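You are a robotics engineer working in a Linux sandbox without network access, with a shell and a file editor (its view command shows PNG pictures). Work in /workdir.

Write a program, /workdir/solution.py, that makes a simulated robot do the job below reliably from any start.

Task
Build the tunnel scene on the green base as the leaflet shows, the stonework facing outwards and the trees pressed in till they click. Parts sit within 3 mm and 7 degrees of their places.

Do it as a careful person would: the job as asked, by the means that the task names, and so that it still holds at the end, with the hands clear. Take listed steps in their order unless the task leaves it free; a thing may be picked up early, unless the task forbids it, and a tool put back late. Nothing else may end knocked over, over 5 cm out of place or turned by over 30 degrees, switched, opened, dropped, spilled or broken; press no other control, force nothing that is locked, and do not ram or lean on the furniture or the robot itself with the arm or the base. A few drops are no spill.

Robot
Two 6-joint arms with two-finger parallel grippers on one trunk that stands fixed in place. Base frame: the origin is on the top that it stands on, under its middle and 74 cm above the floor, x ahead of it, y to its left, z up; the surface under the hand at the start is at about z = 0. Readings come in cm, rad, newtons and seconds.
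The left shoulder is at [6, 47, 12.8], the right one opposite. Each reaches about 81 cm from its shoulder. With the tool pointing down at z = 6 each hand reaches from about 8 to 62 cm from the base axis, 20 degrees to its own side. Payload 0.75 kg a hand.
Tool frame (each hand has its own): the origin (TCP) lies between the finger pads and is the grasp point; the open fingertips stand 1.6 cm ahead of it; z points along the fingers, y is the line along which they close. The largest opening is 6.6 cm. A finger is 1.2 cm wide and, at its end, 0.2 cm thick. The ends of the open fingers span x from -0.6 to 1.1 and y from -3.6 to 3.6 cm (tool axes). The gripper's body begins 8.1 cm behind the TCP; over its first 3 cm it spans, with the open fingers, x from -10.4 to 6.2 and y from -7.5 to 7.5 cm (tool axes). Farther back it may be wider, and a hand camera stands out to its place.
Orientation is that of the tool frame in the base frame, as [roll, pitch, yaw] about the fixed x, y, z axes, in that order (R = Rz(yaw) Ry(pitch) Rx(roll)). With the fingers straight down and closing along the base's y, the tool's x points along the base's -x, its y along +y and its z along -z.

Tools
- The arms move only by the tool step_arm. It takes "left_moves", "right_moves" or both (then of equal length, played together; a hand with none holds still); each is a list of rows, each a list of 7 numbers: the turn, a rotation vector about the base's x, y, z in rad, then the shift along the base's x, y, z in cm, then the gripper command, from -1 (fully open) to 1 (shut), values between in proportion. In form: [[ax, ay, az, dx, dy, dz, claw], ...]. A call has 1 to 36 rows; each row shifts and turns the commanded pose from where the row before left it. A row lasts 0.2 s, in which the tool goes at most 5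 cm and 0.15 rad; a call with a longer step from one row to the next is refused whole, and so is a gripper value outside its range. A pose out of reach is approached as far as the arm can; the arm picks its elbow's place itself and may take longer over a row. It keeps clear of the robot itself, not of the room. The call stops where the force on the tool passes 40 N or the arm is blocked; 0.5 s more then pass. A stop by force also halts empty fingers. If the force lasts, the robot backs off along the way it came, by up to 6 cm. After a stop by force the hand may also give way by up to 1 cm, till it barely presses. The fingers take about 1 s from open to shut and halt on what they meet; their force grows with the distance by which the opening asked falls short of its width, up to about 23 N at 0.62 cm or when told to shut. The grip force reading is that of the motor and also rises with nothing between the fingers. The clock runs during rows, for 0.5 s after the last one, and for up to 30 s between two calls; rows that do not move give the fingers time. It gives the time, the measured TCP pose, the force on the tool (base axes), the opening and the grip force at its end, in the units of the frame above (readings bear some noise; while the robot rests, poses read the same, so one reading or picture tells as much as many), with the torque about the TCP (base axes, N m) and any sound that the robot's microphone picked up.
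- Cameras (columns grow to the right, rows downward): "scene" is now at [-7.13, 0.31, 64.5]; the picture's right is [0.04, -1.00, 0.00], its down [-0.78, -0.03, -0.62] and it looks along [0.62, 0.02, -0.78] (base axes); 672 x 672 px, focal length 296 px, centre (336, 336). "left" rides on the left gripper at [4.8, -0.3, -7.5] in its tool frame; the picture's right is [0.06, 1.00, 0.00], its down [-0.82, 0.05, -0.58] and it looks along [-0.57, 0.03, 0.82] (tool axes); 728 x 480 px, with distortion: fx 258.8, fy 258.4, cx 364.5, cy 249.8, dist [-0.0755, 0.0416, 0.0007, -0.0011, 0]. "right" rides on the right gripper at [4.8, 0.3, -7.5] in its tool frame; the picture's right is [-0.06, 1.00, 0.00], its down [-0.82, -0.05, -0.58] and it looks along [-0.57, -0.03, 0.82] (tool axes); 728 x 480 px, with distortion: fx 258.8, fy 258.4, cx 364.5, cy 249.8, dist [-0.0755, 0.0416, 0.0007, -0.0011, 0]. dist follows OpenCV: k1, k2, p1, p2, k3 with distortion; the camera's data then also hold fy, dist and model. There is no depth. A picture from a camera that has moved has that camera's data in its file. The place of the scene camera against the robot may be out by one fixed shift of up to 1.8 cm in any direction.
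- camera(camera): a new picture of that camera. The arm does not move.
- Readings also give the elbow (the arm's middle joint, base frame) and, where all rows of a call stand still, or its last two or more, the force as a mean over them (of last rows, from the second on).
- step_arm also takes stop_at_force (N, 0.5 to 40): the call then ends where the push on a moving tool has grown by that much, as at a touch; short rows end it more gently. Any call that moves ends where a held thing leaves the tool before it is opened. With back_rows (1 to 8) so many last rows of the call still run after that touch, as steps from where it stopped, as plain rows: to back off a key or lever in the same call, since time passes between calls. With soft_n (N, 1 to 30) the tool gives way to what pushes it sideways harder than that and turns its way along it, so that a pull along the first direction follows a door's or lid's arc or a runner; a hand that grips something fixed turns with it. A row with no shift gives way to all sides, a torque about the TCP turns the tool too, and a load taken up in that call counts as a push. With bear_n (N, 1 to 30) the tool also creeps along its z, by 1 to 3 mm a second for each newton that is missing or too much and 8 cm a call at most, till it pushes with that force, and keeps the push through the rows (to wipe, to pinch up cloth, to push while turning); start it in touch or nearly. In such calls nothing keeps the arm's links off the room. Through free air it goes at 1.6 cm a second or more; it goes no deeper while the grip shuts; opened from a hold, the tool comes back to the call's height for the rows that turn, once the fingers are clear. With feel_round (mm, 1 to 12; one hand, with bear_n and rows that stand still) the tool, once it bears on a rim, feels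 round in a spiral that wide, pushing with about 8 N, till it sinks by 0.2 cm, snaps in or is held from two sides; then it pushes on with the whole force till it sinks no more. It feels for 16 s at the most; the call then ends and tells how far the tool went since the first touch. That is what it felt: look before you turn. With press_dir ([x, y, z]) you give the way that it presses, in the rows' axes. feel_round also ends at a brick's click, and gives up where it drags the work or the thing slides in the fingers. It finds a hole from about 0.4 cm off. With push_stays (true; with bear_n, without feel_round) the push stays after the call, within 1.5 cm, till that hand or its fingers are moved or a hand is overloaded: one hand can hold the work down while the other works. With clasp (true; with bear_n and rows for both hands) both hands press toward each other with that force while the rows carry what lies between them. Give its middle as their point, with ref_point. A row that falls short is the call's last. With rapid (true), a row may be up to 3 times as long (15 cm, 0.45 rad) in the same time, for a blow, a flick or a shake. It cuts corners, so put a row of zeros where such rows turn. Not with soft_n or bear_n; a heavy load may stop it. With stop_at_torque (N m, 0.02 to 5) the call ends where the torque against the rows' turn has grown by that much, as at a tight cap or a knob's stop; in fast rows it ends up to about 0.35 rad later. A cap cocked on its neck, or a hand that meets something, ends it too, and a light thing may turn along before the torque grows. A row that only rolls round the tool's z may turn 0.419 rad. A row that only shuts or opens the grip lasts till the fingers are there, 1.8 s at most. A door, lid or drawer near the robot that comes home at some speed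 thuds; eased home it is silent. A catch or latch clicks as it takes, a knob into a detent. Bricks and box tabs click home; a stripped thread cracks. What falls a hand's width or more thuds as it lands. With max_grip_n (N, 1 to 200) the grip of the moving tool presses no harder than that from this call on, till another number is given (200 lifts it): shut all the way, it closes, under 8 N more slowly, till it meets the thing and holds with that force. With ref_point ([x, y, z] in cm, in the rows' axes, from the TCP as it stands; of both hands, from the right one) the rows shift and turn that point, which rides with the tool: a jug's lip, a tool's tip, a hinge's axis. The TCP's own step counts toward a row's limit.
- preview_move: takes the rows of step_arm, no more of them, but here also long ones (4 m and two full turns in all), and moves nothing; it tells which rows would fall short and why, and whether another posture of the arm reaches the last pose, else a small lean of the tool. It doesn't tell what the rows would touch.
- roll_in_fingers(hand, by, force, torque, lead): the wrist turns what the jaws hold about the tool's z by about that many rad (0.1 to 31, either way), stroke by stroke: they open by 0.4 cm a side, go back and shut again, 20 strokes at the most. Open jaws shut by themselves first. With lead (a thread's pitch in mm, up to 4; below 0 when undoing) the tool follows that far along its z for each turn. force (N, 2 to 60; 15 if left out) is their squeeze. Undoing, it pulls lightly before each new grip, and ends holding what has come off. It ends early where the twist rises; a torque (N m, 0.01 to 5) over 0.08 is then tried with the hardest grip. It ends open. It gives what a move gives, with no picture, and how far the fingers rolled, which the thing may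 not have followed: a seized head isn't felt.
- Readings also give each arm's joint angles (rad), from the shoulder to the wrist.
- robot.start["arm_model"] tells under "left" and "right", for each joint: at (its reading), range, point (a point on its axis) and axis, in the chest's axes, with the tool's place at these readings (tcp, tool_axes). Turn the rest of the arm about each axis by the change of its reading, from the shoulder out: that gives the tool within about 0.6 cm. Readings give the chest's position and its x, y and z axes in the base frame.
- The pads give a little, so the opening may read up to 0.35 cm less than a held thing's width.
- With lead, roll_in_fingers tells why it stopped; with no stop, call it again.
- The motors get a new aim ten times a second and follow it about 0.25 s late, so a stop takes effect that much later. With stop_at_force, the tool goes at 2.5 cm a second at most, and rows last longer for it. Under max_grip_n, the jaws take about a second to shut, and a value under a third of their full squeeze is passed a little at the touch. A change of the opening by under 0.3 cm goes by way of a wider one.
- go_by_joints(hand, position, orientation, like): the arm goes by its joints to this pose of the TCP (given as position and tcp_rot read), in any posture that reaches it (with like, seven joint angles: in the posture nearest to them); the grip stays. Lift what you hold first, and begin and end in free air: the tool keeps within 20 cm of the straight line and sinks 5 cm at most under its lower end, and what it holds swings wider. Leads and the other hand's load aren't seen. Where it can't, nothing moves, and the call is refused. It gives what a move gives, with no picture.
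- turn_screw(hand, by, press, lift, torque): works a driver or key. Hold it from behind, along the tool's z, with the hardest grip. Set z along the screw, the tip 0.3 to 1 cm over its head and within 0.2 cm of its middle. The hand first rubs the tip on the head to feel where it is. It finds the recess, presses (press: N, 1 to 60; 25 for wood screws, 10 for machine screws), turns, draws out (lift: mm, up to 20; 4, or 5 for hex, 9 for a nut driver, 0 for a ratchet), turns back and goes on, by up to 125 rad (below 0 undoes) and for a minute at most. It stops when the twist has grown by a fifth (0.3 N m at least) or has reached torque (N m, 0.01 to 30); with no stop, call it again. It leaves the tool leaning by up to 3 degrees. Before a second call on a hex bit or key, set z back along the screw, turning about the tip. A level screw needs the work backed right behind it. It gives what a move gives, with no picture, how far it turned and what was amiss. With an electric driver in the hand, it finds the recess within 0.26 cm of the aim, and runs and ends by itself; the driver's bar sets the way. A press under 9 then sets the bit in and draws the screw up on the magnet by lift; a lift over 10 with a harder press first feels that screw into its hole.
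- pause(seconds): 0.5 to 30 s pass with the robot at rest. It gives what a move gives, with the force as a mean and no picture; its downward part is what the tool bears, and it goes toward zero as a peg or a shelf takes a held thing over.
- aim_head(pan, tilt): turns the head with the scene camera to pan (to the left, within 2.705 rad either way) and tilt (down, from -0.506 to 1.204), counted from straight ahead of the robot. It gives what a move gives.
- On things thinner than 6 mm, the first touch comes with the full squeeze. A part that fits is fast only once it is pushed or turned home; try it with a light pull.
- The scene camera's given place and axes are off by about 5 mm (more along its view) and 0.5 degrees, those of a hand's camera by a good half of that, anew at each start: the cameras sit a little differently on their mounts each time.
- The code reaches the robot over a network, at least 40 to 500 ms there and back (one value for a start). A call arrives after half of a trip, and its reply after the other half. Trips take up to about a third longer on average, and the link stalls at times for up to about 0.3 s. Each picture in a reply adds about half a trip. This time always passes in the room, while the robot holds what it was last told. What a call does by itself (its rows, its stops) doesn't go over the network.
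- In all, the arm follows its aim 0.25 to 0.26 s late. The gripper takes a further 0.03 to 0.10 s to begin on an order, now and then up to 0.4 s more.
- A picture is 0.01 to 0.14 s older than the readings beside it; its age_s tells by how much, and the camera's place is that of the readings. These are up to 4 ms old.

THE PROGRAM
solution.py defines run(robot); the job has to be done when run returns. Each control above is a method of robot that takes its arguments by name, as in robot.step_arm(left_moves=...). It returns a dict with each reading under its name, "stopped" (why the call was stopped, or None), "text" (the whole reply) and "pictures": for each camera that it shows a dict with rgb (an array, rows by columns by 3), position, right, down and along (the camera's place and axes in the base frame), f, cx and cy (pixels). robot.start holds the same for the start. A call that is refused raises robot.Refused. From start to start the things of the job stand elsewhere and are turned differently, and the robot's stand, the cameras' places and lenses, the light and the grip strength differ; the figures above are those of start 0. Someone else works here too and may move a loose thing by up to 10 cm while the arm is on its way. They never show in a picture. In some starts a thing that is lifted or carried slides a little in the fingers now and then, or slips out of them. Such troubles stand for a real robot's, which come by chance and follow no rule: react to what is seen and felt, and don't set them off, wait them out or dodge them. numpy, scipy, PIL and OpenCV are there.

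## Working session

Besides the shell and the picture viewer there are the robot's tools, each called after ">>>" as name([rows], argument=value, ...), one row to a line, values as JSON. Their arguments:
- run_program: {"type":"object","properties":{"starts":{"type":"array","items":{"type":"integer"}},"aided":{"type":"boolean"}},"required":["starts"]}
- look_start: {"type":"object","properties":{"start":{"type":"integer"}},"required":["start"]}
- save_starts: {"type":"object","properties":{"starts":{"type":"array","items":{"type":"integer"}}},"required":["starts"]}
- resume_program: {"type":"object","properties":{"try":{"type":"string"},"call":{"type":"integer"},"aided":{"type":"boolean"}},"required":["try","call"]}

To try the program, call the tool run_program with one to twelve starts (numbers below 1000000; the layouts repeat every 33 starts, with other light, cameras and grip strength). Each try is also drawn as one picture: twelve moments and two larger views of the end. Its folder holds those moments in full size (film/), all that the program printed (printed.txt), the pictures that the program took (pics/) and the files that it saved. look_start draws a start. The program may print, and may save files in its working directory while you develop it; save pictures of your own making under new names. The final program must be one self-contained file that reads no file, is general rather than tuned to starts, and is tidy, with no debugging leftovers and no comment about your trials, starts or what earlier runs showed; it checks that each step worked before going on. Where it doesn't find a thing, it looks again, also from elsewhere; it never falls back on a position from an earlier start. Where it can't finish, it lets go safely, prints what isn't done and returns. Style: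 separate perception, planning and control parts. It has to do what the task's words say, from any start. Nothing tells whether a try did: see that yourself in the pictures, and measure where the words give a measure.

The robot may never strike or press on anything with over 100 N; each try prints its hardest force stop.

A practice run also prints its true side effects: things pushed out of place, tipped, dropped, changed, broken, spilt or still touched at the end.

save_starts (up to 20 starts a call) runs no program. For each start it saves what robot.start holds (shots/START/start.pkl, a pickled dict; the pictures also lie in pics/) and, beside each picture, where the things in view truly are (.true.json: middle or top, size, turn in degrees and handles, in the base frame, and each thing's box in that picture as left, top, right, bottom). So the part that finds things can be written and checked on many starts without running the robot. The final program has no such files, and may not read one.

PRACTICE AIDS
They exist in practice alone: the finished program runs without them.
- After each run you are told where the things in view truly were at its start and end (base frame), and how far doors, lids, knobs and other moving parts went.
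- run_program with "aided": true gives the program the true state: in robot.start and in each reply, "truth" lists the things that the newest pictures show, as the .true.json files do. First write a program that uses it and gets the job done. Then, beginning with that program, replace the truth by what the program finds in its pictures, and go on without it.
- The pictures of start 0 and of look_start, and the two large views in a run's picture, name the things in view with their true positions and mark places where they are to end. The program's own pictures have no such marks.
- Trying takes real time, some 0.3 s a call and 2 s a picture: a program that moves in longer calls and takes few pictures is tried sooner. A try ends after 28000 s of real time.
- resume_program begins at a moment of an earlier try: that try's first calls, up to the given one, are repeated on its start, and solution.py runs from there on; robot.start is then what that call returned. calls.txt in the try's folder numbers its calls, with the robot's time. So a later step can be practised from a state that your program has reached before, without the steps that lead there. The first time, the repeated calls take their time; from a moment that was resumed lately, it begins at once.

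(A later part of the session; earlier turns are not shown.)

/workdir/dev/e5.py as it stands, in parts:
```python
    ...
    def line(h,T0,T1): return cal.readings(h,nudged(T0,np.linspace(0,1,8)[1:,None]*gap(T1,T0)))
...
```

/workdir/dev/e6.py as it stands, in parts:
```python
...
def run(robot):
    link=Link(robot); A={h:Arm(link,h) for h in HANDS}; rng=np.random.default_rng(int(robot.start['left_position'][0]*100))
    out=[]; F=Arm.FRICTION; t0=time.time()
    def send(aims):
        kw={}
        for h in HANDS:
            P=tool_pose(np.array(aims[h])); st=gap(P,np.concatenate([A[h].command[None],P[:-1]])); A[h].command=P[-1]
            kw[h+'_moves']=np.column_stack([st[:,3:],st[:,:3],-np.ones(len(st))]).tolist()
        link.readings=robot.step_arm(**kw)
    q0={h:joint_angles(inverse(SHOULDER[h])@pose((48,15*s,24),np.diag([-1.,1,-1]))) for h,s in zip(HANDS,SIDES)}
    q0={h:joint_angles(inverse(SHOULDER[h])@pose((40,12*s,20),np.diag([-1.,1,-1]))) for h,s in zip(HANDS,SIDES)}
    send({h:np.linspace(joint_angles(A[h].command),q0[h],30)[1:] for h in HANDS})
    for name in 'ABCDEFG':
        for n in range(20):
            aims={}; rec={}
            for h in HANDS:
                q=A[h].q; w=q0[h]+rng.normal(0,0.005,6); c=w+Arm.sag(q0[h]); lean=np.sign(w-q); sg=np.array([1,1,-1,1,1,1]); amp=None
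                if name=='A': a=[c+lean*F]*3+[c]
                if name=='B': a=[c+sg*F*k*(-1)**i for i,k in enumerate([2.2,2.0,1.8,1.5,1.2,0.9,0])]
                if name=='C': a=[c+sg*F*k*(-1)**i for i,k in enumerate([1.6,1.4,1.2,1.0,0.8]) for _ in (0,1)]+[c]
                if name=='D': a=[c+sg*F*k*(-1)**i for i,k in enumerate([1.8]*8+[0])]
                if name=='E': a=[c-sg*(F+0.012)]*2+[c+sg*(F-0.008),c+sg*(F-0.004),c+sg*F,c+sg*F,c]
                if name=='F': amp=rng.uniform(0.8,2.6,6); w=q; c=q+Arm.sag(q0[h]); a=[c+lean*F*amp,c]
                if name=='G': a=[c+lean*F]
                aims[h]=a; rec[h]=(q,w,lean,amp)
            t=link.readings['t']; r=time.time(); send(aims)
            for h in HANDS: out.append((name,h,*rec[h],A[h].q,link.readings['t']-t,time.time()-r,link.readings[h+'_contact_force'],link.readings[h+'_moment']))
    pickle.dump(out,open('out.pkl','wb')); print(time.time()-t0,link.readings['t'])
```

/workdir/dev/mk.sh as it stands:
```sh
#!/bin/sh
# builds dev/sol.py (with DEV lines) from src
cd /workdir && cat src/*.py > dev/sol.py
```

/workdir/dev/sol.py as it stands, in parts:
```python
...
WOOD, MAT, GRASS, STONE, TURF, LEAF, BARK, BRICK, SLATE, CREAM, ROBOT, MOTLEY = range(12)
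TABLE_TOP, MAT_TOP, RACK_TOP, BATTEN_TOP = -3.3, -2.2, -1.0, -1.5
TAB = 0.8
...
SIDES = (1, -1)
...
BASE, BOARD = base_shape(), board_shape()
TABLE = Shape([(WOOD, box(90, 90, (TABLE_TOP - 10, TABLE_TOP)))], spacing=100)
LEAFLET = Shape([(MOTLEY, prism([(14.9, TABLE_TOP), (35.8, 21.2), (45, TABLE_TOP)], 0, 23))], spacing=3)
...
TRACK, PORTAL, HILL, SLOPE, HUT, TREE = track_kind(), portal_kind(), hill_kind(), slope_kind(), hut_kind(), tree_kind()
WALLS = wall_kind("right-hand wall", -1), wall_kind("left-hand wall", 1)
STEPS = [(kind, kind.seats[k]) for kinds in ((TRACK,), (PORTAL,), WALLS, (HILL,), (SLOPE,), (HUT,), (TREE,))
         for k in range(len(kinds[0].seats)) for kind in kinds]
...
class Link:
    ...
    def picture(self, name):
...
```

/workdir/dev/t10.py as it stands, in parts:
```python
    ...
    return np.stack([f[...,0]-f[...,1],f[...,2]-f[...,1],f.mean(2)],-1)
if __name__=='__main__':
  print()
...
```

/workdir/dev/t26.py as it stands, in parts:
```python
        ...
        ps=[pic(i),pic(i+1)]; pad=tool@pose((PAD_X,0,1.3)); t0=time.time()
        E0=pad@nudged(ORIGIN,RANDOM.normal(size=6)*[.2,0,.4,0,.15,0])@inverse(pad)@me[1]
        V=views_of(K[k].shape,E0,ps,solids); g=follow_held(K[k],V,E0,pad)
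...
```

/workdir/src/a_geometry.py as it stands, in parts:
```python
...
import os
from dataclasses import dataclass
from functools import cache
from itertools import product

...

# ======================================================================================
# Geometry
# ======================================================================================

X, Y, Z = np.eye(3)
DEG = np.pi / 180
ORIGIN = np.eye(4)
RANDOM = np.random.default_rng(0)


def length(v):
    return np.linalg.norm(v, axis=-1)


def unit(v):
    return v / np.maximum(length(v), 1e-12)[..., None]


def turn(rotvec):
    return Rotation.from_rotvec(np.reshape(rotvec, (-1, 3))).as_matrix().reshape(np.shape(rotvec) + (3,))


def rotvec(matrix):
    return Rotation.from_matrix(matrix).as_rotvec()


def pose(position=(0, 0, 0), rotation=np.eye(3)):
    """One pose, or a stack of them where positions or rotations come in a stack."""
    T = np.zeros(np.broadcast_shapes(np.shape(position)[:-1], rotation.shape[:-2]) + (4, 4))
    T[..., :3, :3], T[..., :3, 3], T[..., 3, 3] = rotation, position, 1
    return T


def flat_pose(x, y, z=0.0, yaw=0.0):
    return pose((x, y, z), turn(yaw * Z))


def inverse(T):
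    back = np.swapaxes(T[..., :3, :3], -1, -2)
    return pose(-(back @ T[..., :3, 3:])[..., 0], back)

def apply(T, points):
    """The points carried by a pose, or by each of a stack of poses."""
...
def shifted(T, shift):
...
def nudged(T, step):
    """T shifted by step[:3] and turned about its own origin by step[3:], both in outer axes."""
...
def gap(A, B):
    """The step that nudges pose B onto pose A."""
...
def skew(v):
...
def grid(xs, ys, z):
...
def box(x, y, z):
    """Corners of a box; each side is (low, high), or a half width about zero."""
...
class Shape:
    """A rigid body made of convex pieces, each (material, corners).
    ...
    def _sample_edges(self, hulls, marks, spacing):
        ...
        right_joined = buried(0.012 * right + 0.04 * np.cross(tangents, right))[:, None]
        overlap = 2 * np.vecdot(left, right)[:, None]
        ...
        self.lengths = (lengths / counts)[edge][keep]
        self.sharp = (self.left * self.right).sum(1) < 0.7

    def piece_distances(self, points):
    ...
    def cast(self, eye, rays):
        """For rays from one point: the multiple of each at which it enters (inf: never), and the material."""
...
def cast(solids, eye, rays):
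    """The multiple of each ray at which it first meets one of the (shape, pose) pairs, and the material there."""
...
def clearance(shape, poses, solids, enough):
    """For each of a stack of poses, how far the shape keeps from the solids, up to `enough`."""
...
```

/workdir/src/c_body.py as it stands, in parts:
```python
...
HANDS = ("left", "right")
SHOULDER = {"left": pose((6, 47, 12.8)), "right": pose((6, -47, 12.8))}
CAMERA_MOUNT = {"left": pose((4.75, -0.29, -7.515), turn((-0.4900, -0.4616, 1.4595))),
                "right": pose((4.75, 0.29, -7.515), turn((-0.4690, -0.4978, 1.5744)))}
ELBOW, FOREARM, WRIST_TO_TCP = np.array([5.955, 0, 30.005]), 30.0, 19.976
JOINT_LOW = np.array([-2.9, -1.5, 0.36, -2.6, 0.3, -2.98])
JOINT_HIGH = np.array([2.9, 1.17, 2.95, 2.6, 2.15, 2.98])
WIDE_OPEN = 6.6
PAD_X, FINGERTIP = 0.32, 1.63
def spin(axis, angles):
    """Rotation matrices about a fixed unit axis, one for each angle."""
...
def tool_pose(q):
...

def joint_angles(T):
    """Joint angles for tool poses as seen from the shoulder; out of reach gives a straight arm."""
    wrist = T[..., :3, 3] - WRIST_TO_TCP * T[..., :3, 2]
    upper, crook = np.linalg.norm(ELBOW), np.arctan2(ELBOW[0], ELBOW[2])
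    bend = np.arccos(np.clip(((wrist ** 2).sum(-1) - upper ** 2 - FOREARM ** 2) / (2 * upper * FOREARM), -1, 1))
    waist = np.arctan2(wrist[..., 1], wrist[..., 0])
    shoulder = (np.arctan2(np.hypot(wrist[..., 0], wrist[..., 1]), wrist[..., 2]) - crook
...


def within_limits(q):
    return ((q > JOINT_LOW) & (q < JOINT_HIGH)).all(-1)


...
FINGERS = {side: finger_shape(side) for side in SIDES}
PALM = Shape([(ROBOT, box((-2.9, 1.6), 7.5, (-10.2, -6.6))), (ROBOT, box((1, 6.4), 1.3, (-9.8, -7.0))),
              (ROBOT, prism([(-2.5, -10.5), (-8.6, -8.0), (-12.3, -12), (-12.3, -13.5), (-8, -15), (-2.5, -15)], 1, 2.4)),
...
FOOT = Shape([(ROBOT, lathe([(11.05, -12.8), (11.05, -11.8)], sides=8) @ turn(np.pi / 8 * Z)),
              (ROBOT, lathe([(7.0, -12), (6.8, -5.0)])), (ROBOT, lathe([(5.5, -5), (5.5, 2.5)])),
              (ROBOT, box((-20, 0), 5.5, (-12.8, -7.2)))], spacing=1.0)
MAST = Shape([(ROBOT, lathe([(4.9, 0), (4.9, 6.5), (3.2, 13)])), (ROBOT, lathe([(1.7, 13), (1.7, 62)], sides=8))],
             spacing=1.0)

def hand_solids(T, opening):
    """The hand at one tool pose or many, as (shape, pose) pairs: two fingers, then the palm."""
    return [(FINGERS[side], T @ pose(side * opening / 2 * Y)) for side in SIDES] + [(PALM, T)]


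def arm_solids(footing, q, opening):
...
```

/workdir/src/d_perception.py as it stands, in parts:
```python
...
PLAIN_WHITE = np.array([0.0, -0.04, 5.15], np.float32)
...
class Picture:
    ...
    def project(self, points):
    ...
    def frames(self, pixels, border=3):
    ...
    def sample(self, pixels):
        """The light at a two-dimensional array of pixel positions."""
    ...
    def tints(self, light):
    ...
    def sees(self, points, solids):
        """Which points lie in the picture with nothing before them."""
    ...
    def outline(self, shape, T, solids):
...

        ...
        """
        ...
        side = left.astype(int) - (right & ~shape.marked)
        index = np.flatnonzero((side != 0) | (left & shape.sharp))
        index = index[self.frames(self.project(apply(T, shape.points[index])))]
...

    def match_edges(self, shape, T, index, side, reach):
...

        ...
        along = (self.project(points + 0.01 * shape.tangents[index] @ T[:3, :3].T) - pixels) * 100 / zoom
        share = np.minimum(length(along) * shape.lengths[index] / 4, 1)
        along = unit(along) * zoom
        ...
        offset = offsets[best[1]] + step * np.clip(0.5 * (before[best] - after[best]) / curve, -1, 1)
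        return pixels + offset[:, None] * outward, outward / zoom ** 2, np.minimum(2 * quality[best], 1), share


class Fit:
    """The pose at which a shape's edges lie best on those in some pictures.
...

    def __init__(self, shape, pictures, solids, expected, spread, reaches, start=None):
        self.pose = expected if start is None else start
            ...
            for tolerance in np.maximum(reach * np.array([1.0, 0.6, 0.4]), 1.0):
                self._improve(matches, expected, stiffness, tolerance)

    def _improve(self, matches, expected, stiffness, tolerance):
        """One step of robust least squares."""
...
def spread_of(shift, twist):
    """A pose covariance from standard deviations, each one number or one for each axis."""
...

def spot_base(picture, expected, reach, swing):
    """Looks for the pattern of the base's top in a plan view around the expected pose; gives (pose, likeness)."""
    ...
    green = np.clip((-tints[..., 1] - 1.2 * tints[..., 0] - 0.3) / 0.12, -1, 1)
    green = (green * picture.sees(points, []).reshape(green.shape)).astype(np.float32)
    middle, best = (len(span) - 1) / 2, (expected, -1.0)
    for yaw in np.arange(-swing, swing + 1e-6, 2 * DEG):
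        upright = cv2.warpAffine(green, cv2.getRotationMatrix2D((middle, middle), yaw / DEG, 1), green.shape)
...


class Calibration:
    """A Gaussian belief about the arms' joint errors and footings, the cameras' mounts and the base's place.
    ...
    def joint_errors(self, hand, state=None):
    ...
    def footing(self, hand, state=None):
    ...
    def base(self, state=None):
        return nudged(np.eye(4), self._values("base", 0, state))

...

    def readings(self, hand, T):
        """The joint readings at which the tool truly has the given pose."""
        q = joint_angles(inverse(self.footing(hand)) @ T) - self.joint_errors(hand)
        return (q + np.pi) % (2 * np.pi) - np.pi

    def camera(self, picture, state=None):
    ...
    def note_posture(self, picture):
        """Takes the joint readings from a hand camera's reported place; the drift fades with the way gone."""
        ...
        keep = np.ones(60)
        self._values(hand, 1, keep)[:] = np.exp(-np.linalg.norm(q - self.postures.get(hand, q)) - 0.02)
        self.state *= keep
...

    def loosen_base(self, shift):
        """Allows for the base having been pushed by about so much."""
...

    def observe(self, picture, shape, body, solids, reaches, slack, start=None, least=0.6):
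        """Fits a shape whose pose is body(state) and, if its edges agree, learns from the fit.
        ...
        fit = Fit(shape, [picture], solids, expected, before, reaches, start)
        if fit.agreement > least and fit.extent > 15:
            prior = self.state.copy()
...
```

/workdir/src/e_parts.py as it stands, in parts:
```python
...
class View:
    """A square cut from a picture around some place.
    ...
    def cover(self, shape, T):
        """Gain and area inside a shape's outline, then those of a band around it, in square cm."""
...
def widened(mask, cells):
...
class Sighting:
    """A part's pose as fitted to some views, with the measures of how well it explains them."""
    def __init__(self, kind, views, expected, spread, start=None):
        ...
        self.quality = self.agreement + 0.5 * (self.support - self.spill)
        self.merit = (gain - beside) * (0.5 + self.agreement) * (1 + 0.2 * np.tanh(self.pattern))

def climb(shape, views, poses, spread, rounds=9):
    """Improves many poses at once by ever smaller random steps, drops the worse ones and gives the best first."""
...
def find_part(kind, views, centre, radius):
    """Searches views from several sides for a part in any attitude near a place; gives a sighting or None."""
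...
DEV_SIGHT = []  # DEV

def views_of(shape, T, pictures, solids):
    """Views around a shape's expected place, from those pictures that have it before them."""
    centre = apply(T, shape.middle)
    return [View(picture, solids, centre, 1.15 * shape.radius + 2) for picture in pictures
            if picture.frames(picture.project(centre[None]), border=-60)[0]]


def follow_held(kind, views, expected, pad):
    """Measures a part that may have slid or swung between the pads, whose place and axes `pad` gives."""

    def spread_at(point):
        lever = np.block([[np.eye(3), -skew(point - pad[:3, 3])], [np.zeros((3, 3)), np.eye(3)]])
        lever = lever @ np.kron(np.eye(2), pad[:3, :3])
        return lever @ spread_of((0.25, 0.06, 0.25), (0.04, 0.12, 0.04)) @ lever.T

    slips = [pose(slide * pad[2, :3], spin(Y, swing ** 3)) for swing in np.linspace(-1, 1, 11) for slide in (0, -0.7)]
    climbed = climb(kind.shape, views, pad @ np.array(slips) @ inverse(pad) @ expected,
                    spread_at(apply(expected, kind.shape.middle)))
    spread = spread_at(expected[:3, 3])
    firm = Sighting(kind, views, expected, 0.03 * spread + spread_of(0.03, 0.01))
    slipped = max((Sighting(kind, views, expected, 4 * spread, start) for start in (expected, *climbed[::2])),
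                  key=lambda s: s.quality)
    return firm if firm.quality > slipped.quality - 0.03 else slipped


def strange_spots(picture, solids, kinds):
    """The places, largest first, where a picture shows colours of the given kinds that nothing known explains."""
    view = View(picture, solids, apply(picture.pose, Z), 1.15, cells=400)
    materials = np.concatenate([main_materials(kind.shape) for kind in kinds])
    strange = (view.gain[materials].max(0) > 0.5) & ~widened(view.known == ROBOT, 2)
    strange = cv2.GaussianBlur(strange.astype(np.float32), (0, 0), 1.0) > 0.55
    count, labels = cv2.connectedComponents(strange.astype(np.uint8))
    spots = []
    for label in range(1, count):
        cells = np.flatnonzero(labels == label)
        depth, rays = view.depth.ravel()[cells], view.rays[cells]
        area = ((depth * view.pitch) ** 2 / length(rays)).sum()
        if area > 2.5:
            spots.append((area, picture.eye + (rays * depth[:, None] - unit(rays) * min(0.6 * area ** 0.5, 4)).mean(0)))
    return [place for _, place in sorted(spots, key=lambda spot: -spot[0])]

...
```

```bash
cd /workdir && python - <<'E'
a=open('src/a_geometry.py').read()
a=a.replace('''        self.sharp = (self.left * self.right).sum(1) < 0.7
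''','''        self.sharp = np.vecdot(self.left, self.right) < 0.7
''')
a=a.replace('''def pose(position''','''def swing(a, b):
    """The shortest rotation that takes the direction a to b."""
    return turn(unit(np.cross(a, b)) * np.arctan2(length(np.cross(a, b)), a @ b))


def pose(position''')
open('src/a_geometry.py','w').write(a)
c=open('src/c_body.py').read()
c=c.replace('''def joint_angles(T):
    """Joint angles for tool poses as seen from the shoulder; out of reach gives a straight arm."""''','''def joint_angles(T, least_elbow=0.0):
    """Joint angles for tool poses as seen from the shoulder; a far pose is neared as the elbow allows."""''')
c=c.replace('''    waist = np.arctan2(wrist''','''    bend = np.maximum(bend, least_elbow - crook)
    waist = np.arctan2(wrist''')
c=c.replace('''def within_limits(q):
    return ((q > JOINT_LOW) & (q < JOINT_HIGH)).all(-1)''','''def within_limits(q, margin=0.0):
    return ((q > JOINT_LOW + margin) & (q < JOINT_HIGH - margin)).all(-1)''')
c=c.replace('''JOINT_LOW = np.array([-2.9, -1.5, 0.36, -2.6, 0.3, -2.98])
JOINT_HIGH = np.array([2.9, 1.17, 2.95, 2.6, 2.15, 2.98])''','''JOINT_LOW = np.array([-2.9, -1.6, 0.42, -2.6, 0.25, -3.05])
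JOINT_HIGH = np.array([2.9, 1.2, 3.05, 2.6, 2.19, 3.05])''')
c=c.replace('''PALM = Shape(''','''JAWS = Shape([(ROBOT, hull.points + side * WIDE_OPEN / 2 * Y) for side in SIDES for hull in FINGERS[side].hulls[:2]],
             spacing=0.2)
PALM = Shape(''')
c=c.replace('''

def hand_solids''','''CABLES = Shape([(MOTLEY, box((-15, 75), (59, 74), (0, 2)))], spacing=100)


def hand_solids''')
c=c.replace('np.linalg.norm(ELBOW)','length(ELBOW)')
open('src/c_body.py','w').write(c)
d=open('src/d_perception.py').read()
d=d.replace("(left & shape.sharp))","(left & shape.sharp & (shape.material != LEAF) & (shape.material != ROBOT)))")
d=d.replace("np.minimum(2 * quality[best], 1), share\n","np.minimum(2 * quality[best], 1), share\n").replace("shape.lengths[index] / 4, 1)","shape.lengths[index] / 4, 1) * np.where(side == 0, 0.5, 1)")
d=d.replace("nudged(np.eye(4)","nudged(ORIGIN").replace("np.linalg.norm(q -","length(q -")
open('src/d_perception.py','w').write(d)
e=open('src/e_parts.py').read()
i=e.index('def views_of'); j=e.index('def strange_spots')
e=e[:i]+'''def views_of(shape, T, pictures, solids):
    """Views around a shape's expected place, from those pictures that have it before them."""
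    centre = apply(T, shape.middle)
    return [View(picture, solids, centre, 1.15 * shape.radius + 2) for picture in pictures
            if picture.frames(picture.project(centre[None]), border=-60)[0]]


def measure_again(kind, views, expected, pivot, play, upsets):
    """Measures a part that is likely to be where it is expected, but may have given way.

    `play` is the covariance of its giving way and `upsets` are some larger ways to do so, in the axes of `pivot`.
    """

    def spread_at(point):
        lever = np.block([[np.eye(3), -skew(point - pivot[:3, 3])], [np.zeros((3, 3)), np.eye(3)]])
        lever = lever @ np.kron(np.eye(2), pivot[:3, :3])
        return lever @ play @ lever.T

    starts = climb(kind.shape, views, pivot @ upsets @ inverse(pivot) @ expected, spread_at(apply(expected, kind.shape.middle)))
    spread = spread_at(expected[:3, 3])
    firm = Sighting(kind, views, expected, 0.03 * spread + spread_of(0.04, 0.01))
    moved = max((Sighting(kind, views, expected, 4 * spread, start) for start in (expected, *starts[::2])),
                key=lambda s: s.quality)
    DEV_SIGHT.extend([(kind.name, "firm", firm), (kind.name, "moved", moved)])  # DEV
    return firm if firm.quality > moved.quality - 0.03 else moved


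def measure_held(kind, views, expected, pad):
    """A held part may slide down or swing between the pads, whose place and axes `pad` gives."""
    slips = [pose(drop * pad[2, :3], spin(Y, size ** 3)) for size in np.linspace(-1, 1, 11) for drop in (0, -0.7)]
    return measure_again(kind, views, expected, pad, spread_of((0.25, 0.06, 0.25), (0.04, 0.12, 0.04)), np.array(slips))


def measure_resting(kind, views, expected):
    """A part at rest may have shifted or may lean."""
    leans = pose(rotation=spin(X, np.array([-0.14, 0, 0.14] * 2)))
    return measure_again(kind, views, expected, expected, spread_of(0.15, 0.05), leans)


'''+e[j:]
e+='''

# ======================================================================================
# Perception: what is known of the table
# ======================================================================================

@dataclass(eq=False)
class Part:
    kind: Kind
    pose: np.ndarray
    seat: np.ndarray = None  # set once it has been seen to sit there


@dataclass(eq=False)
class Grasp:
    grip: Grip
    pose: np.ndarray  # of the tool, in the part's axes
    lead: float  # how far the tool has to back off to be free of the part


@dataclass(eq=False)
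class Hold:
    hand: str
    part: Part
    grasp: Grasp


class World:
    """The robot's belief about itself and the things on the table."""

    def __init__(self, calibration, arms):
        self.calibration, self.arms = calibration, arms
        self.parts, self.hold, self.leaflet = [], None, ORIGIN
        self.uncharted = True  # tall things may stand where none are known

    def tool(self, hand):
        return self.calibration.tool(hand, self.arms[hand].q)

    def pose_of(self, part):
        if self.hold and self.hold.part is part:
            return self.tool(self.hold.hand) @ inverse(self.hold.grasp.pose)
        return part.pose if part.seat is None else self.calibration.base() @ part.seat

    def missing(self):
        """The kinds of which a part is unaccounted for, those that are easiest to tell first."""
        return [kind for kind in (HILL, SLOPE, HUT, TREE, TRACK, PORTAL, *WALLS)
                if sum(part.kind is kind for part in self.parts) < len(kind.seats)]

    def open_steps(self):
        return [(kind, seat) for kind, seat in STEPS if not any(part.seat is seat for part in self.parts)]

    def ground(self):
        return [(TABLE, ORIGIN), (BOARD, ORIGIN), (BASE, self.calibration.base())]

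    def fixtures(self):
        stand = self.calibration.stand
        return ([(LEAFLET, self.leaflet), (CABLES, stand), (MAST, stand)]
                + [(FOOT, self.calibration.footing(hand)) for hand in HANDS])

    def things(self, but=None):
        return [(part.kind.shape, self.pose_of(part)) for part in self.parts if part is not but]

    def solids(self, but=None):
        return self.ground() + self.fixtures() + self.things(but)

    def arm(self, hand, q=None, opening=None):
        """The solids of an arm as it stands, or at other joint readings."""
        q = self.arms[hand].q if q is None else q
        opening = self.arms[hand].opening if opening is None else opening
        return arm_solids(self.calibration.footing(hand), q + self.calibration.joint_errors(hand), opening)

    def on_table(self, place):
        x, y, _ = apply(inverse(self.calibration.stand), place)
        return -6 < x < 66 and abs(y) < 62


class Eyes:
    """Places pictures in the world by the base and the board, and reads the parts from them."""

    MAT_SAMPLES = grid(np.arange(-15.5, 32), np.arange(-17.5, -11.6), MAT_TOP).reshape(-1, 3)
    GRASS_SAMPLES = grid(np.arange(-14.0, 15), np.array([-10.4, -3.0, 3.0, 10.4]), 0.0).reshape(-1, 3)

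    def __init__(self, world):
        self.world, self.calibration = world, world.calibration
        self.whites = {name: [] for name in (*HANDS, "scene")}
        self.jaws_seen = dict.fromkeys(HANDS, 0)

    def place(self, picture):
        name, calibration, world = picture.name, self.calibration, self.world
        if name in HANDS:
            calibration.note_posture(picture)
        picture.pose = calibration.camera(picture)
        picture.white = np.median(self.whites[name] or [PLAIN_WHITE], 0)
        if name in HANDS and self.jaws_seen[name] < 3 and world.arms[name].opening > WIDE_OPEN - 0.05:
            fit = calibration.observe(picture, JAWS, lambda state: calibration.tool(name, calibration.postures[name], state),
                                      [], (20, 10, 5, 3, 2), 0.02)
            self.jaws_seen[name] += fit.trusted
        picture.robot_solids = self._robot_solids(name)
        self._find_base(picture)
        calibration.observe(picture, BOARD, lambda state: ORIGIN, world.things() + [(BASE, calibration.base())], (3, 2), 0.03)
        picture.robot_solids = self._robot_solids(name)
        self._find_white(picture)
        return picture

    def _robot_solids(self, camera):
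        return [solid for hand in HANDS for solid in self.world.arm(hand) if hand != camera or solid[0] is not PALM]

    def _find_base(self, picture):
        """Fits the base's edges; if they aren't where they should be, searches for the base first."""
        calibration, things = self.calibration, self.world.things()
        doubt = calibration.doubt(picture, calibration.base, BASE.points[::20])
        start = spot_base(picture, calibration.base(), 10, 10 * DEG, things)[0] if doubt > 8 else None
        reaches = [reach for reach in (14, 8, 5, 3, 2) if reach < 5 * doubt + 3.1]
        fit = calibration.observe(picture, BASE, calibration.base, things, reaches, 0.01, start)
        picture.base_fit = (doubt, fit.agreement, fit.extent)  # DEV
        if not fit.trusted and fit.extent > 150 and doubt < 3:
            start, likeness = spot_base(picture, calibration.base(), 11, 30 * DEG, things)
            fit = Fit(BASE, [picture], things, start, spread_of((0.3, 0.3, 0.01), (0.001, 0.001, 0.03)), (8, 5, 3, 2))
            if likeness > 0.3 and fit.agreement > 0.55:
                calibration.loosen_base(length(gap(fit.pose, calibration.base()) * np.repeat([1, 12], 3)))
                calibration.observe(picture, BASE, calibration.base, things, (3, 2), 0.01, fit.pose)

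    def _find_white(self, picture):
        solids = self.world.solids()
        mat, grass = (points[picture.sees(points, solids)] for points in (self.MAT_SAMPLES, self.GRASS_SAMPLES))
        if len(mat) > 30 and len(grass) > 30:
            mat, grass = (picture.tints(picture.sample(picture.project(points)[None]))[0] for points in (mat, grass))
            offset = np.float32([*np.median(mat, 0)[:2], np.percentile(grass[:, 2], 60) + 0.4])
            self.whites[picture.name].append(picture.white + offset)
            picture.white = np.median(self.whites[picture.name], 0)

    def discover(self, pictures, centre):
        """Adds to the world all missing parts that the pictures show near a place."""
        views = None
        for kind in self.world.missing():
            while kind in self.world.missing():
                views = views or [View(picture, self.world.solids(), centre, 14, cells=192) for picture in pictures]
                sighting = find_part(kind, views, centre, 7.5)
                if not sighting:
                    break
                self.world.parts.append(Part(kind, sighting.pose))
                views = None

    def has_vanished(self, part, picture):
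        """Whether a picture plainly shows that a part is no longer at its place."""
        shape, T = part.kind.shape, self.world.pose_of(part)
        view = View(picture, self.world.solids(but=part), apply(T, shape.middle), shape.radius + 1, cells=48)
        gain, area = view.cover(shape, T)[:2]
        return area > 4 and gain < 0.1 * area

    def measure(self, part, pictures):
        """A sighting of a known part near its believed pose, or None if the pictures show too little of that place."""
        expected, hold = self.world.pose_of(part), self.world.hold
        views = views_of(part.kind.shape, expected, pictures, self.world.solids(but=part))
        if sum(view.cover(part.kind.shape, expected)[1] for view in views) < 1:
            return None
        if hold and hold.part is part:
            pad = self.world.tool(hold.hand) @ pose((PAD_X, 0, FINGERTIP - hold.grasp.grip.beyond))
            return measure_held(part.kind, views, expected, pad)
        return measure_resting(part.kind, views, expected)
'''
e=e.replace('''        self.merit =''','''        self.present = self.agreement > 0.4 and self.support > 0.25
        self.merit =''')
open('src/e_parts.py','w').write(e)
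d=open('src/d_perception.py').read()
d=d.replace("def spot_base(picture, expected, reach, swing):","def spot_base(picture, expected, reach, sweep, things=()):").replace("np.arange(-swing, swing + 1e-6","np.arange(-sweep, sweep + 1e-6").replace("picture.sees(points, [])","picture.sees(points, list(things))")
d=d.replace(", start=None, least=0.6):",", start=None):").replace("if fit.agreement > least and fit.extent > 15:","if fit.trusted:")
d=d.replace('''                self._improve(matches, expected, stiffness, tolerance)
''','''                self._improve(matches, expected, stiffness, tolerance)
        self.trusted = self.agreement > 0.45 and self.extent > 20
''')
open('src/d_perception.py','w').write(d)
E
cat > src/f_planning.py <<'E'


# ======================================================================================
# Planning
# ======================================================================================

LIFT = 2.2  # a part is drawn straight up by this much before it is carried
PARKING_COST = 6.0
CEILING = pose((0, 0, 8.5 - TABLE_TOP))  # the table raised to above anything that may stand on it
HOME = {hand: joint_angles(inverse(SHOULDER[hand]) @ pose((25, 40 * side, 26), np.diag([-1.0, 1, -1])))
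        for hand, side in zip(HANDS, SIDES)}


def other(hand):
    return HANDS[1 - HANDS.index(hand)]


def gape(grip):
    """The opening with which the fingers come to a grip and leave it."""
    return min(grip.width + 1.5, WIDE_OPEN)


@dataclass(eq=False)
class Station:
    """A pose at which a part is taken up or put down."""
    pose: np.ndarray
    way_in: np.ndarray  # offsets in the world through which it passes; at the last one it first touches
    cost: float = 0.0
    seat: np.ndarray = None  # set if it is to stay there
    part: Part = None  # set if one lies there now


@cache
def grasps_of(kind):
    """All ways to take a part: each of its grips from all directions in which the hand has room."""
    grasps = []
    for grip in kind.grips:
        ahead = X if grip.axis @ Z else -Z
        level = np.column_stack([np.cross(grip.axis, ahead), grip.axis, ahead])
        turns = spin(grip.axis, np.arange(48) * 7.5 * DEG)[:, None] @ level @ spin(Z, [0, np.pi])
        poses = pose(grip.point, turns.reshape(-1, 3, 3)) @ pose((-PAD_X, 0, grip.beyond - FINGERTIP))
        room = [clearance(shape, T, [(kind.shape, ORIGIN)], 0.6) for shape, T in hand_solids(poses, grip.width + 0.6)]
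        for T in poses[(np.minimum(room[0], room[1]) > 0.03) & (room[2] > 0.5)]:
            local = apply(inverse(T), kind.shape.probes)
            deepest = local[abs(local[:, 0] - PAD_X) < 1.0, 2].min()
            grasps.append(Grasp(grip, T, FINGERTIP - deepest + 1.2))
    return grasps


def posture_cost(q):
    """Grows as the arm nears its full stretch, where it moves coarsely."""
    cost = (0.72 / q[..., 2]) ** 4 + 0.08 * q[..., 5] ** 2 + 0.1 * q[..., 3] ** 2 + (0.35 / q[..., 4]) ** 4
    return np.where(within_limits(q, margin=0.08), cost, np.inf)


def cheapest_chain(costs, stations):
    """The cheapest carries (from, option, to) that bring some part to the last station.

    costs[station, option] is the cost of having a hand and grasp at a station.
    """
    arriving = np.array([station.cost for station in stations])
    leaving = np.array([0 if station.part else np.inf for station in stations])
    to_go, levels = np.append(np.full(len(stations) - 1, np.inf), 0), []
    for _ in range(3):
        onward = costs + (to_go + arriving)[:, None]
        total = costs + onward.min(0)
        to_go = total.min(1)
        levels.append((to_go + leaving, total.argmin(1), onward.argmin(0)))
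    count = min(range(3), key=lambda level: levels[level][0].min())
    if np.isinf(levels[count][0].min()):
        return np.inf, []
    chain, here = [], levels[count][0].argmin()
    for _, option, there in levels[count::-1]:
        chain.append((here, option[here], there[option[here]]))
        here = chain[-1][2]
    return levels[count][0].min(), chain


class Planner:
    """Chooses grasps, places to put a part down for a new grasp, viewpoints and routes."""

    def __init__(self, world):
        self.world, self.calibration = world, world.calibration

    # ---- grasps and stations

    def next_carry(self, kind, seat):
        """The first carry on the way of some part to a seat, as (hold, station), or None.

        If a part is held already, the carry begins with that hold.
        """
        sources = self._sources(kind)
        cost, carry = self._best_carry(kind, sources + [self._seat_station(kind, seat, seat)])
        if cost > PARKING_COST + 1:
            cost, carry = self._best_carry(kind, sources + self._parking(kind) + [self._seat_station(kind, seat, seat)])
        return carry

    def set_down(self):
        """A carry of the held part to any safe place, or None."""
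        kind = self.world.hold.part.kind
        carries = [self._best_carry(kind, self._sources(kind) + [station]) for station in self._parking(kind)]
        return min(carries, key=lambda carry: carry[0], default=(0, None))[1]

    def _sources(self, kind):
        hold = self.world.hold
        parts = [hold.part] if hold else [part for part in self.world.parts if part.kind is kind and part.seat is None]
        return [Station(part.pose, LIFT * Z[None], np.inf, part=part) for part in parts]

    def _seat_station(self, kind, seat, staying=None):
        T = self.calibration.base() @ seat
        return Station(T, kind.way_in @ T[:3, :3].T, PARKING_COST * (staying is None), staying)

    def _parking(self, kind):
        """Free places in the rack, on the base and on flat ground."""
        held = self.world.hold and self.world.hold.part
        stations = [Station(T, np.outer([2.6, TAB], Z), PARKING_COST + 1) for T in kind.perches if kind is not TRACK]
        stations += [self._seat_station(kind, seat) for seat in kind.seats if kind in (PORTAL, *WALLS)]
        stations = [s for s in stations if clearance(kind.shape, s.pose[None], self.world.things(but=held), 0.1)[0] > 0.05]
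        return stations + self._flat_places(kind, self.world.solids(but=held))

    def _flat_places(self, kind, solids):
        """For each way in which a part can lie, the best level and roomy places between the two arms."""
        cell, eye = 0.5, np.array([0, -10, 1000.0])
        points = grid(np.arange(-24, 24, cell), np.arange(-32, 11, cell), 0.0)
        reach, material = (a.reshape(points.shape[:2]) for a in cast(solids, eye, points.reshape(-1, 3) - eye))
        heights = np.float32((1 - reach) * eye[2])
        firm = np.where((material == MAT) | (material == GRASS) | (heights < TABLE_TOP + 0.05), heights, -9)
        far = np.max([length((points - self.calibration.footing(hand)[:3, 3])[..., :2]) for hand in HANDS], 0)
        crowding = np.minimum(cv2.dilate(heights, cv2.getStructuringElement(cv2.MORPH_ELLIPSE, (29, 29))) - heights, 8)

        def footprint(corners, margin):
            outline = cv2.convexHull(np.int32(np.round(corners[:, :2] / cell)) + 22)
            return widened(cv2.fillConvexPoly(np.zeros((45, 45), np.uint8), outline, 1), margin / cell).astype(np.uint8)

        stations = []
        for (rank, up), yaw in product(enumerate(kind.rests), np.arange(12) * 30 * DEG):
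            lying = pose(rotation=turn(yaw * Z) @ swing(up, Z)) @ pose(-kind.shape.middle)
            corners = apply(lying, kind.shape.corners)
            low = corners[:, 2].min()
            uneven = (cv2.dilate(heights, footprint(corners, 1.0), borderValue=99)
                      - cv2.erode(firm, footprint(corners[corners[:, 2] < low + 0.15], 0.5)))
            dislike = np.where(uneven < 0.05, far + crowding, np.inf)
            for _ in range(2):
                best = np.unravel_index(dislike.argmin(), dislike.shape)
                if np.isfinite(dislike[best]):
                    stations.append(Station(shifted(lying, points[best] + (heights[best] - low) * Z),
                                            np.outer([1.6, 0], Z), PARKING_COST + min(rank, 1)))
                dislike[length(points - points[best]) < 10] = np.inf
        return stations

    def _best_carry(self, kind, stations):
        """The cost of the best chain of carries to the last station, and its first carry.

        Reach is worked out for all grasps at all stations, room only for those that come into question.
        """
        hold = self.world.hold
        grasps = grasps_of(kind) * (not hold or len(stations) > 2) + ([hold.grasp] if hold else [])
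        twins = pose(rotation=spin(Z, np.arange(kind.symmetry) * 2 * np.pi / kind.symmetry))
        tools = twins[:, None] @ np.array([grasp.pose for grasp in grasps])
        costs = np.array([[self._reach_costs(hand, station, station.pose @ tools, grasps) for hand in HANDS]
                          for station in stations])
        checked = np.isinf(costs)
        if hold:
            costs[0], checked[0] = np.inf, True
            costs[0, HANDS.index(hold.hand), 0, -1] = 0
        while True:
            cost, chain = cheapest_chain(costs.min(2).reshape(len(stations), -1), stations)
            ends = [(a, b, *divmod(option, len(grasps))) for here, option, there in chain for a, b in ((there, here), (here, there))]
            unchecked = [(a, b, h) for a, b, h, g in ends if not checked[a, h, costs[a, h, :, g].argmin(), g]]
            if not unchecked:
                break
            a, b, h = unchecked[-1]
            through = np.where(checked[a, h], np.inf, costs[a, h] + np.minimum(costs[b, h].min(0), 50))
            batch = np.argsort(through, axis=None)[:min(40, np.isfinite(through).sum())]
            k, g = np.unravel_index(batch, through.shape)
            costs[a, h, k, g] += self._room_costs(HANDS[h], stations[a], stations[a].pose @ tools[k, g], [grasps[i] for i in g])
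            checked[a, h, k, g] = True
        if not chain:
            return cost, None
        here, option, there = chain[0]
        h, g = divmod(option, len(grasps))
        first, last = (costs[end, h, :, g].argmin() for end in (here, there))
        self.last_chain = (cost, [(HANDS[o // len(grasps)], stations[a].pose @ tools[costs[a, o // len(grasps), :, o % len(grasps)].argmin(), o % len(grasps)], stations[b].pose @ tools[costs[b, o // len(grasps), :, o % len(grasps)].argmin(), o % len(grasps)], grasps[o % len(grasps)]) for a, o, b in chain])  # DEV
        return cost, (Hold(HANDS[h], stations[here].part, replace(grasps[g], pose=tools[first, g])),
                      replace(stations[there], pose=stations[there].pose @ twins[last - first]))

    def _reach_costs(self, hand, station, tools, grasps):
        """What it costs to bring the tool to each of the poses at a station, with the ways in and out."""
        tilts = np.arccos(np.clip(-tools[..., 2, 2], -1, 1))
        chosen = np.nonzero(tilts < 66 * DEG)
        T, leads = tools[chosen], np.array([grasp.lead for grasp in grasps])[chosen[1]]
        ways = [T, T @ pose(-leads[:, None] * Z), shifted(T, station.way_in[0])]
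        costs = np.full(tilts.shape, np.inf)
        costs[chosen] = posture_cost(self.calibration.readings(hand, np.array(ways))).max(0)
        return costs + (tilts / (35 * DEG)) ** 2 + np.array([grasp.grip.cost for grasp in grasps]) / 2

    def _room_costs(self, hand, station, tools, grasps):
        """What the nearness of other things adds to the cost of tool poses at a station."""
        world = self.world
        leads, gapes = np.array([(grasp.lead, gape(grasp.grip)) for grasp in grasps]).T
        ways = np.concatenate([tools @ pose(-share * leads[:, None] * Z) for share in (0, 0.5, 1)]
                              + [shifted(tools, station.way_in[0])])
        arm = world.arm(hand, self.calibration.readings(hand, ways), np.tile(gapes, 4)[:, None])
        things = world.things(but=world.hold.part if world.hold else station.part)
        costs = np.zeros(len(tools))
        for links, solids, least, enough in ((arm[:2], things, 0.15, 0.9), (arm[:2], world.ground(), -0.3, 0.1),
                                             (arm[2:4], things + world.ground(), 0.8, 2), (arm[:4], world.fixtures(), 0.4, 2.5)):
            room = np.min([clearance(shape, T, solids, enough).reshape(4, -1) for shape, T in links], (0, 1))
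            costs += np.where(room > least, 4 * ((enough - room) / (enough - least)) ** 2, np.inf)
        return costs

    def off_the_ground(self, tool, opening):
        """A tool pose, raised if the fingertips would touch the ground there."""
        room = min(clearance(shape, T, self.world.ground(), 0.08)[0] for shape, T in hand_solids(tool[None], opening)[:2])
        return shifted(tool, (0.08 - room) * Z)

    def righting_push(self, upright, lean):
        """The hand, and its tool's pose, at which shut fingers have just pushed a leaning portal upright."""
        outward = upright[:3, 1] * np.sign(lean @ upright[:3, 1])
        tools = np.array([shifted(upright @ grasp.pose, 0.55 * Z + 0.6 * outward)
                          for grasp in grasps_of(PORTAL) if grasp.grip is PORTAL.grips[0]])
        costs = np.array([posture_cost(self.calibration.readings(hand, np.array([tools, shifted(tools, 2.2 * outward)]))).max(0)
                          for hand in HANDS]) + 10 * tools[:, 2, 2]
        hand, best = np.unravel_index(costs.argmin(), costs.shape)
        return HANDS[hand], tools[best], outward

    # ---- viewpoints

    def viewpoints(self, hand, target, distances, dislike, obstacles=()):
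        """Postures with room around them from which a hand's camera faces a point, best first, with the camera's places.

        `dislike` gives a cost for each direction from the point to the camera.
        """
        count = 2500
        tilts = spin(Z, RANDOM.uniform(0, 2 * np.pi, count)) @ spin(Y, np.pi - RANDOM.uniform(0, 65 * DEG, count))
        turns = tilts @ spin(Z, RANDOM.uniform(0, 2 * np.pi, count))
        toward = -(turns @ spin(Y, RANDOM.uniform(-52 * DEG, -14 * DEG, count)))[..., 2]
        spans = RANDOM.uniform(*distances, count)
        eyes = target + spans[:, None] * toward
        q = self.calibration.readings(hand, pose(eyes - turns @ CAMERA_MOUNT[hand][:3, 3], turns))
        costs = 0.3 * posture_cost(q) + 0.6 * abs(q - self.world.arms[hand].q).max(1) + spans / 6 + dislike(toward)
        best = np.argsort(costs)[:np.isfinite(costs).sum()]
        for first in range(0, len(best), 40):
            batch = best[first:first + 40]
            for k in batch[self.room(hand, q[batch], 2.5, obstacles) > 2.4]:
                yield q[k], eyes[k]

    def watch_post(self, hold, station):
        """The posture from which the free hand best sees a held part going into a station, or None."""
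        shape, hand = hold.part.kind.shape, hold.hand
        tool = station.pose @ hold.grasp.pose
        tools = [self.world.tool(hand), shifted(tool, station.way_in[-1]), tool @ pose(-hold.grasp.lead * Z)]
        arms = [self.world.arm(hand, self.calibration.readings(hand, T)) for T in tools]
        low = shifted(station.pose, station.way_in[-1])
        points, solids = apply(low, shape.points[::3]), self.world.solids(but=hold.part) + arms[1]

        def dislike(toward):
            return 3 * (1 - abs(toward @ tool[:3, 1])) + 4 * (toward[..., 2] - 0.5) ** 2

        def worth(view):
            rays = points - view[1]
            reach, behind = cast(solids, view[1], rays)
            shown = np.minimum(reach, cast([(shape, low)], view[1], rays)[0]) > 0.99
            telling = np.mean(shown * np.where((behind == shape.material[::3]) | (behind == ROBOT), 0.3, 1))
            return np.log(telling + 1e-3) - 0.3 * dislike(unit(-rays.mean(0))) - np.log(length(rays.mean(0)))

        near = 9 + 1.3 * shape.radius
        views = self.viewpoints(other(hand), apply(low, shape.middle) + station.way_in[0] / 3, (near, near + 14), dislike,
                                [solid for arm in arms for solid in arm[:4]])
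        return max(islice(views, 40), key=worth, default=[None])[0]

    # ---- routes

    def room(self, hand, q, enough, obstacles=()):
        """For each posture, how far an arm and its load keep from everything else, up to `enough`."""
        world, hold = self.world, self.world.hold
        load = hold.part if hold and hold.hand == hand else None
        links = world.arm(hand, q)[:4]
        if load:
            links.append((load.kind.shape, self.calibration.tool(hand, q) @ inverse(hold.grasp.pose)))
        solids = [*world.solids(but=load), *world.arm(other(hand)), *obstacles] + [(TABLE, CEILING)] * world.uncharted
        return np.min([clearance(shape, T, solids, enough) for shape, T in links], 0)

    def route(self, hand, goal):
        """Postures that lead an arm to a goal: up, across and down, as high as is needed. None if there is no way."""
        ends = np.array([self.world.arms[hand].q, goal])
        tools = self.calibration.tool(hand, ends)
        heights, best = tools[:, 2, 3], (-np.inf, None)
        for rise, by_home in ((0, 0), (3, 0), (6, 0), (10, 0), (15, 0), (6, 1), (15, 1)):
            tops = np.maximum(min(heights.min() + rise + 0.4 * np.ptp(heights), 28), heights)
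            up, down = (self.calibration.readings(hand, shifted(T, np.outer(np.linspace(0, top - T[2, 3], 4), Z)), min(q[2], 0.55))
                        for T, top, q in zip(tools, tops, ends))
            path = densified(np.vstack([up, *[HOME[hand]] * by_home, down[::-1]]), 0.05)
            room = self.room(hand, path, 2.2)
            gone = np.cumsum([0, *length(np.diff(tool_pose(path)[:, :3, 3], axis=0))])
            needed = np.minimum(np.minimum(room[0] + 0.2 * np.maximum(gone - 3, 0),
                                           room[-1] + 0.2 * np.maximum(gone[-1] - gone - 3, 0)), 2.2)
            spare = (room - needed).min() if within_limits(path, margin=-0.04).all() else -np.inf
            if spare > -0.15:
                return path
            if spare > best[0] + 0.05 and (room > np.minimum(needed - 0.15, 0.4 * needed)).all():
                best = spare, path
        return best[1]


def densified(path, step):
    """A path of postures with more put in between, so that no joint turns by more than `step` at once."""
    return np.vstack([np.linspace(a, b, int(abs(b - a).max() / step) + 1, endpoint=False)
                      for a, b in zip(path, path[1:]) if abs(b - a).max() > 1e-9] + [path[-1:]])
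E
python - <<'E'
a=open('/workdir/src/a_geometry.py').read()
a=a.replace('import dataclass\n','import dataclass, replace\n').replace('import product','import islice, product')
open('/workdir/src/a_geometry.py','w').write(a)
d=open('/workdir/src/d_perception.py').read()
d=d.replace('def readings(self, hand, T):','def readings(self, hand, T, least_elbow=0.0):').replace('inverse(self.footing(hand)) @ T) -','inverse(self.footing(hand)) @ T, least_elbow) -')
open('/workdir/src/d_perception.py','w').write(d)
import pickle
for s in (0,):
    st=pickle.load(open(f'/workdir/shots/{s}/start.pkl','rb')); print(st['arm_model']['right']['range'], st['arm_model']['left']['range'])
import numpy as np
P=np.array([[*st['left_position'],*st['right_position'],*st['head pan, tilt']] for st in (pickle.load(open(f'/workdir/shots/{s}/start.pkl','rb')) for s in range(40))]); print(P.min(0),P.max(0))
E
cat > dev/truth.py <<'E'
from dv import *
K={'track':TRACK,'portal':PORTAL,'left-hand':WALLS[1],'right-hand':WALLS[0],'hill':HILL,'slope':SLOPE,'hut':HUT,'tree':TREE}
CZ={TRACK:0.5,PORTAL:3.0,WALLS[0]:1.5,WALLS[1]:1.5,HILL:4.0,SLOPE:2.75,HUT:1.35,TREE:2.7}
def frame(things):
    b=[t for t in things if 'base' in t['name']][0]; return inverse(flat_pose(*b['centre'][:2],3.3,-90*DEG))
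def parts(things,W):
    """tilt direction is unknown: guessed"""
    out=[]
    for t in things:
        for k,kind in K.items():
            if k in t['name']: out.append((kind,W@pose(t['centre'],turn(t['yaw']*DEG*Z)@turn(t['tilt']*DEG*(Y if kind is HILL else X)))@pose(-CZ[kind]*Z),t['tilt']))
    return out
def shot(s):
    T=[]
    for c in ('scene','left','right'):
        T+=[t for t in json.load(open(f'/workdir/shots/{s}/pics/000_{c}.true.json'))['things'] if not any(u['centre']==t['centre'] for u in T)]
    return T
E
cat > dev/t27.py <<'E'
from truth import *
from types import SimpleNamespace as NS
def tilt(T): return np.arccos(-T[2,2].clip(-1,1))/DEG
def play(s,verbose=False):
    T=shot(s); W=frame(T); w=World(Calibration(W),{h:NS(q=HOME[h],opening=6.6) for h in HANDS}); w.uncharted=False
    w.parts=[Part(k,P) for k,P,t in parts(T,W)]; pl=Planner(w); line=[]; t0=time.time(); tr=0;tw=0
    for kind,seat in STEPS:
        for hop in range(4):
            c=pl.next_carry(kind,seat)
            if c is None: line.append('NONE:'+kind.name); break
            hold,st=c; h=hold.hand; cost,ch=pl.last_chain
            if hop==0 and (verbose or cost>5): line.append('%s%d %.1f '%(kind.name[:5],[x is seat for x in kind.seats].index(True),cost)+'+'.join('%s%d(%d,%d)'%(h_[0],kind.grips.index(g.grip),tilt(a),tilt(b)) for h_,a,b,g in ch))
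            A=w.arms[h]; G=hold.part.pose@hold.grasp.pose; A.opening=gape(hold.grasp.grip); t1=time.time()
            w.arms[other(h)].q=HOME[other(h)]; w.arms[other(h)].opening=6.6
            if pl.route(h,w.calibration.readings(h,G@pose(-hold.grasp.lead*Z))) is None: line.append('NOROUTE1:'+kind.name)
            w.hold=hold; A.q=w.calibration.readings(h,shifted(G,LIFT*Z)); A.opening=hold.grasp.grip.width
            q=w.calibration.readings(h,shifted(st.pose@hold.grasp.pose,st.way_in[0]+Z),.5)
            if pl.route(h,q) is None: line.append('NOROUTE2:'+kind.name)
            A.q=q; t2=time.time(); tr+=t2-t1
            v=pl.watch_post(hold,st); tw+=time.time()-t2
            if v is None: line.append('NOWATCH:'+kind.name)
            elif pl.route(other(h),v) is None: line.append('NOROUTE3:'+kind.name)
            w.hold=None; hold.part.pose=st.pose; hold.part.seat=st.seat; A.q=w.calibration.readings(h,st.pose@hold.grasp.pose@pose(-hold.grasp.lead*Z))
            if st.seat is not None: break
        else: line.append('LOOP:'+kind.name)
    print(s,inverse(W)[:2,3].round(),len(w.parts),'%.0fs(%.0f,%.0f)'%(time.time()-t0,tr,tw),'; '.join(line),flush=True)
if __name__=='__main__':
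    for s in eval(sys.argv[1]): play(s,len(sys.argv)>2)
E
dev/mk.sh; timeout 500 python dev/t27.py "[0,2]" v
```

```text
[[-3.05433, 3.05433], [-1.81514, 1.22173], [0.0, 0.0], [0.03491, 3.10669], [-3.05433, 3.05433], [-1.8326, 2.19911], [-3.05433, 3.05433]] [[-3.05433, 3.05433], [-1.81514, 1.22173], [0.0, 0.0], [0.03491, 3.10669], [-3.05433, 3.05433], [-1.8326, 2.19911], [-3.05433, 3.05433]]
[ 27.16    8.51   22.53   27.25  -46.98   20.21   -0.157   0.829] [36.41  38.87  32.62  39.55  -0.41  27.38   0.211  1.201]
0 [39. -0.] 15 18s(0,13) track0 2.6 l0(0,0); track1 2.5 r0(0,0); porta0 2.8 l0(30,30); porta1 1.1 l0(7,7); NONE:right-hand wall; left-0 3.4 l3(14,14); right1 0.6 l0(0,0); left-1 1.1 l0(14,14); hill0 5.3 r0(22,22); NONE:slope; slope1 0.6 r0(7,7); hut0 1.4 r1(7,7); tree0 0.3 r0(7,7); tree1 0.3 l0(7,7); tree2 0.1 l0(0,0)
2 [29.  4.] 15 24s(1,22) track0 3.5 l0(0,0); track1 2.4 r0(0,0); porta0 0.4 l0(0,0); porta1 0.5 l0(0,0); right0 0.6 l0(7,7); left-0 0.6 l0(0,0); right1 0.4 l0(0,0); left-1 0.3 l0(0,0); hill0 5.9 r0(29,29); slope0 6.7 r0(0,0)+l0(7,7); slope1 0.8 r0(7,7); hut0 0.8 r0(15,14); tree0 2.0 l0(22,22); tree1 0.1 l0(0,0); tree2 0.1 l0(0,0)
```

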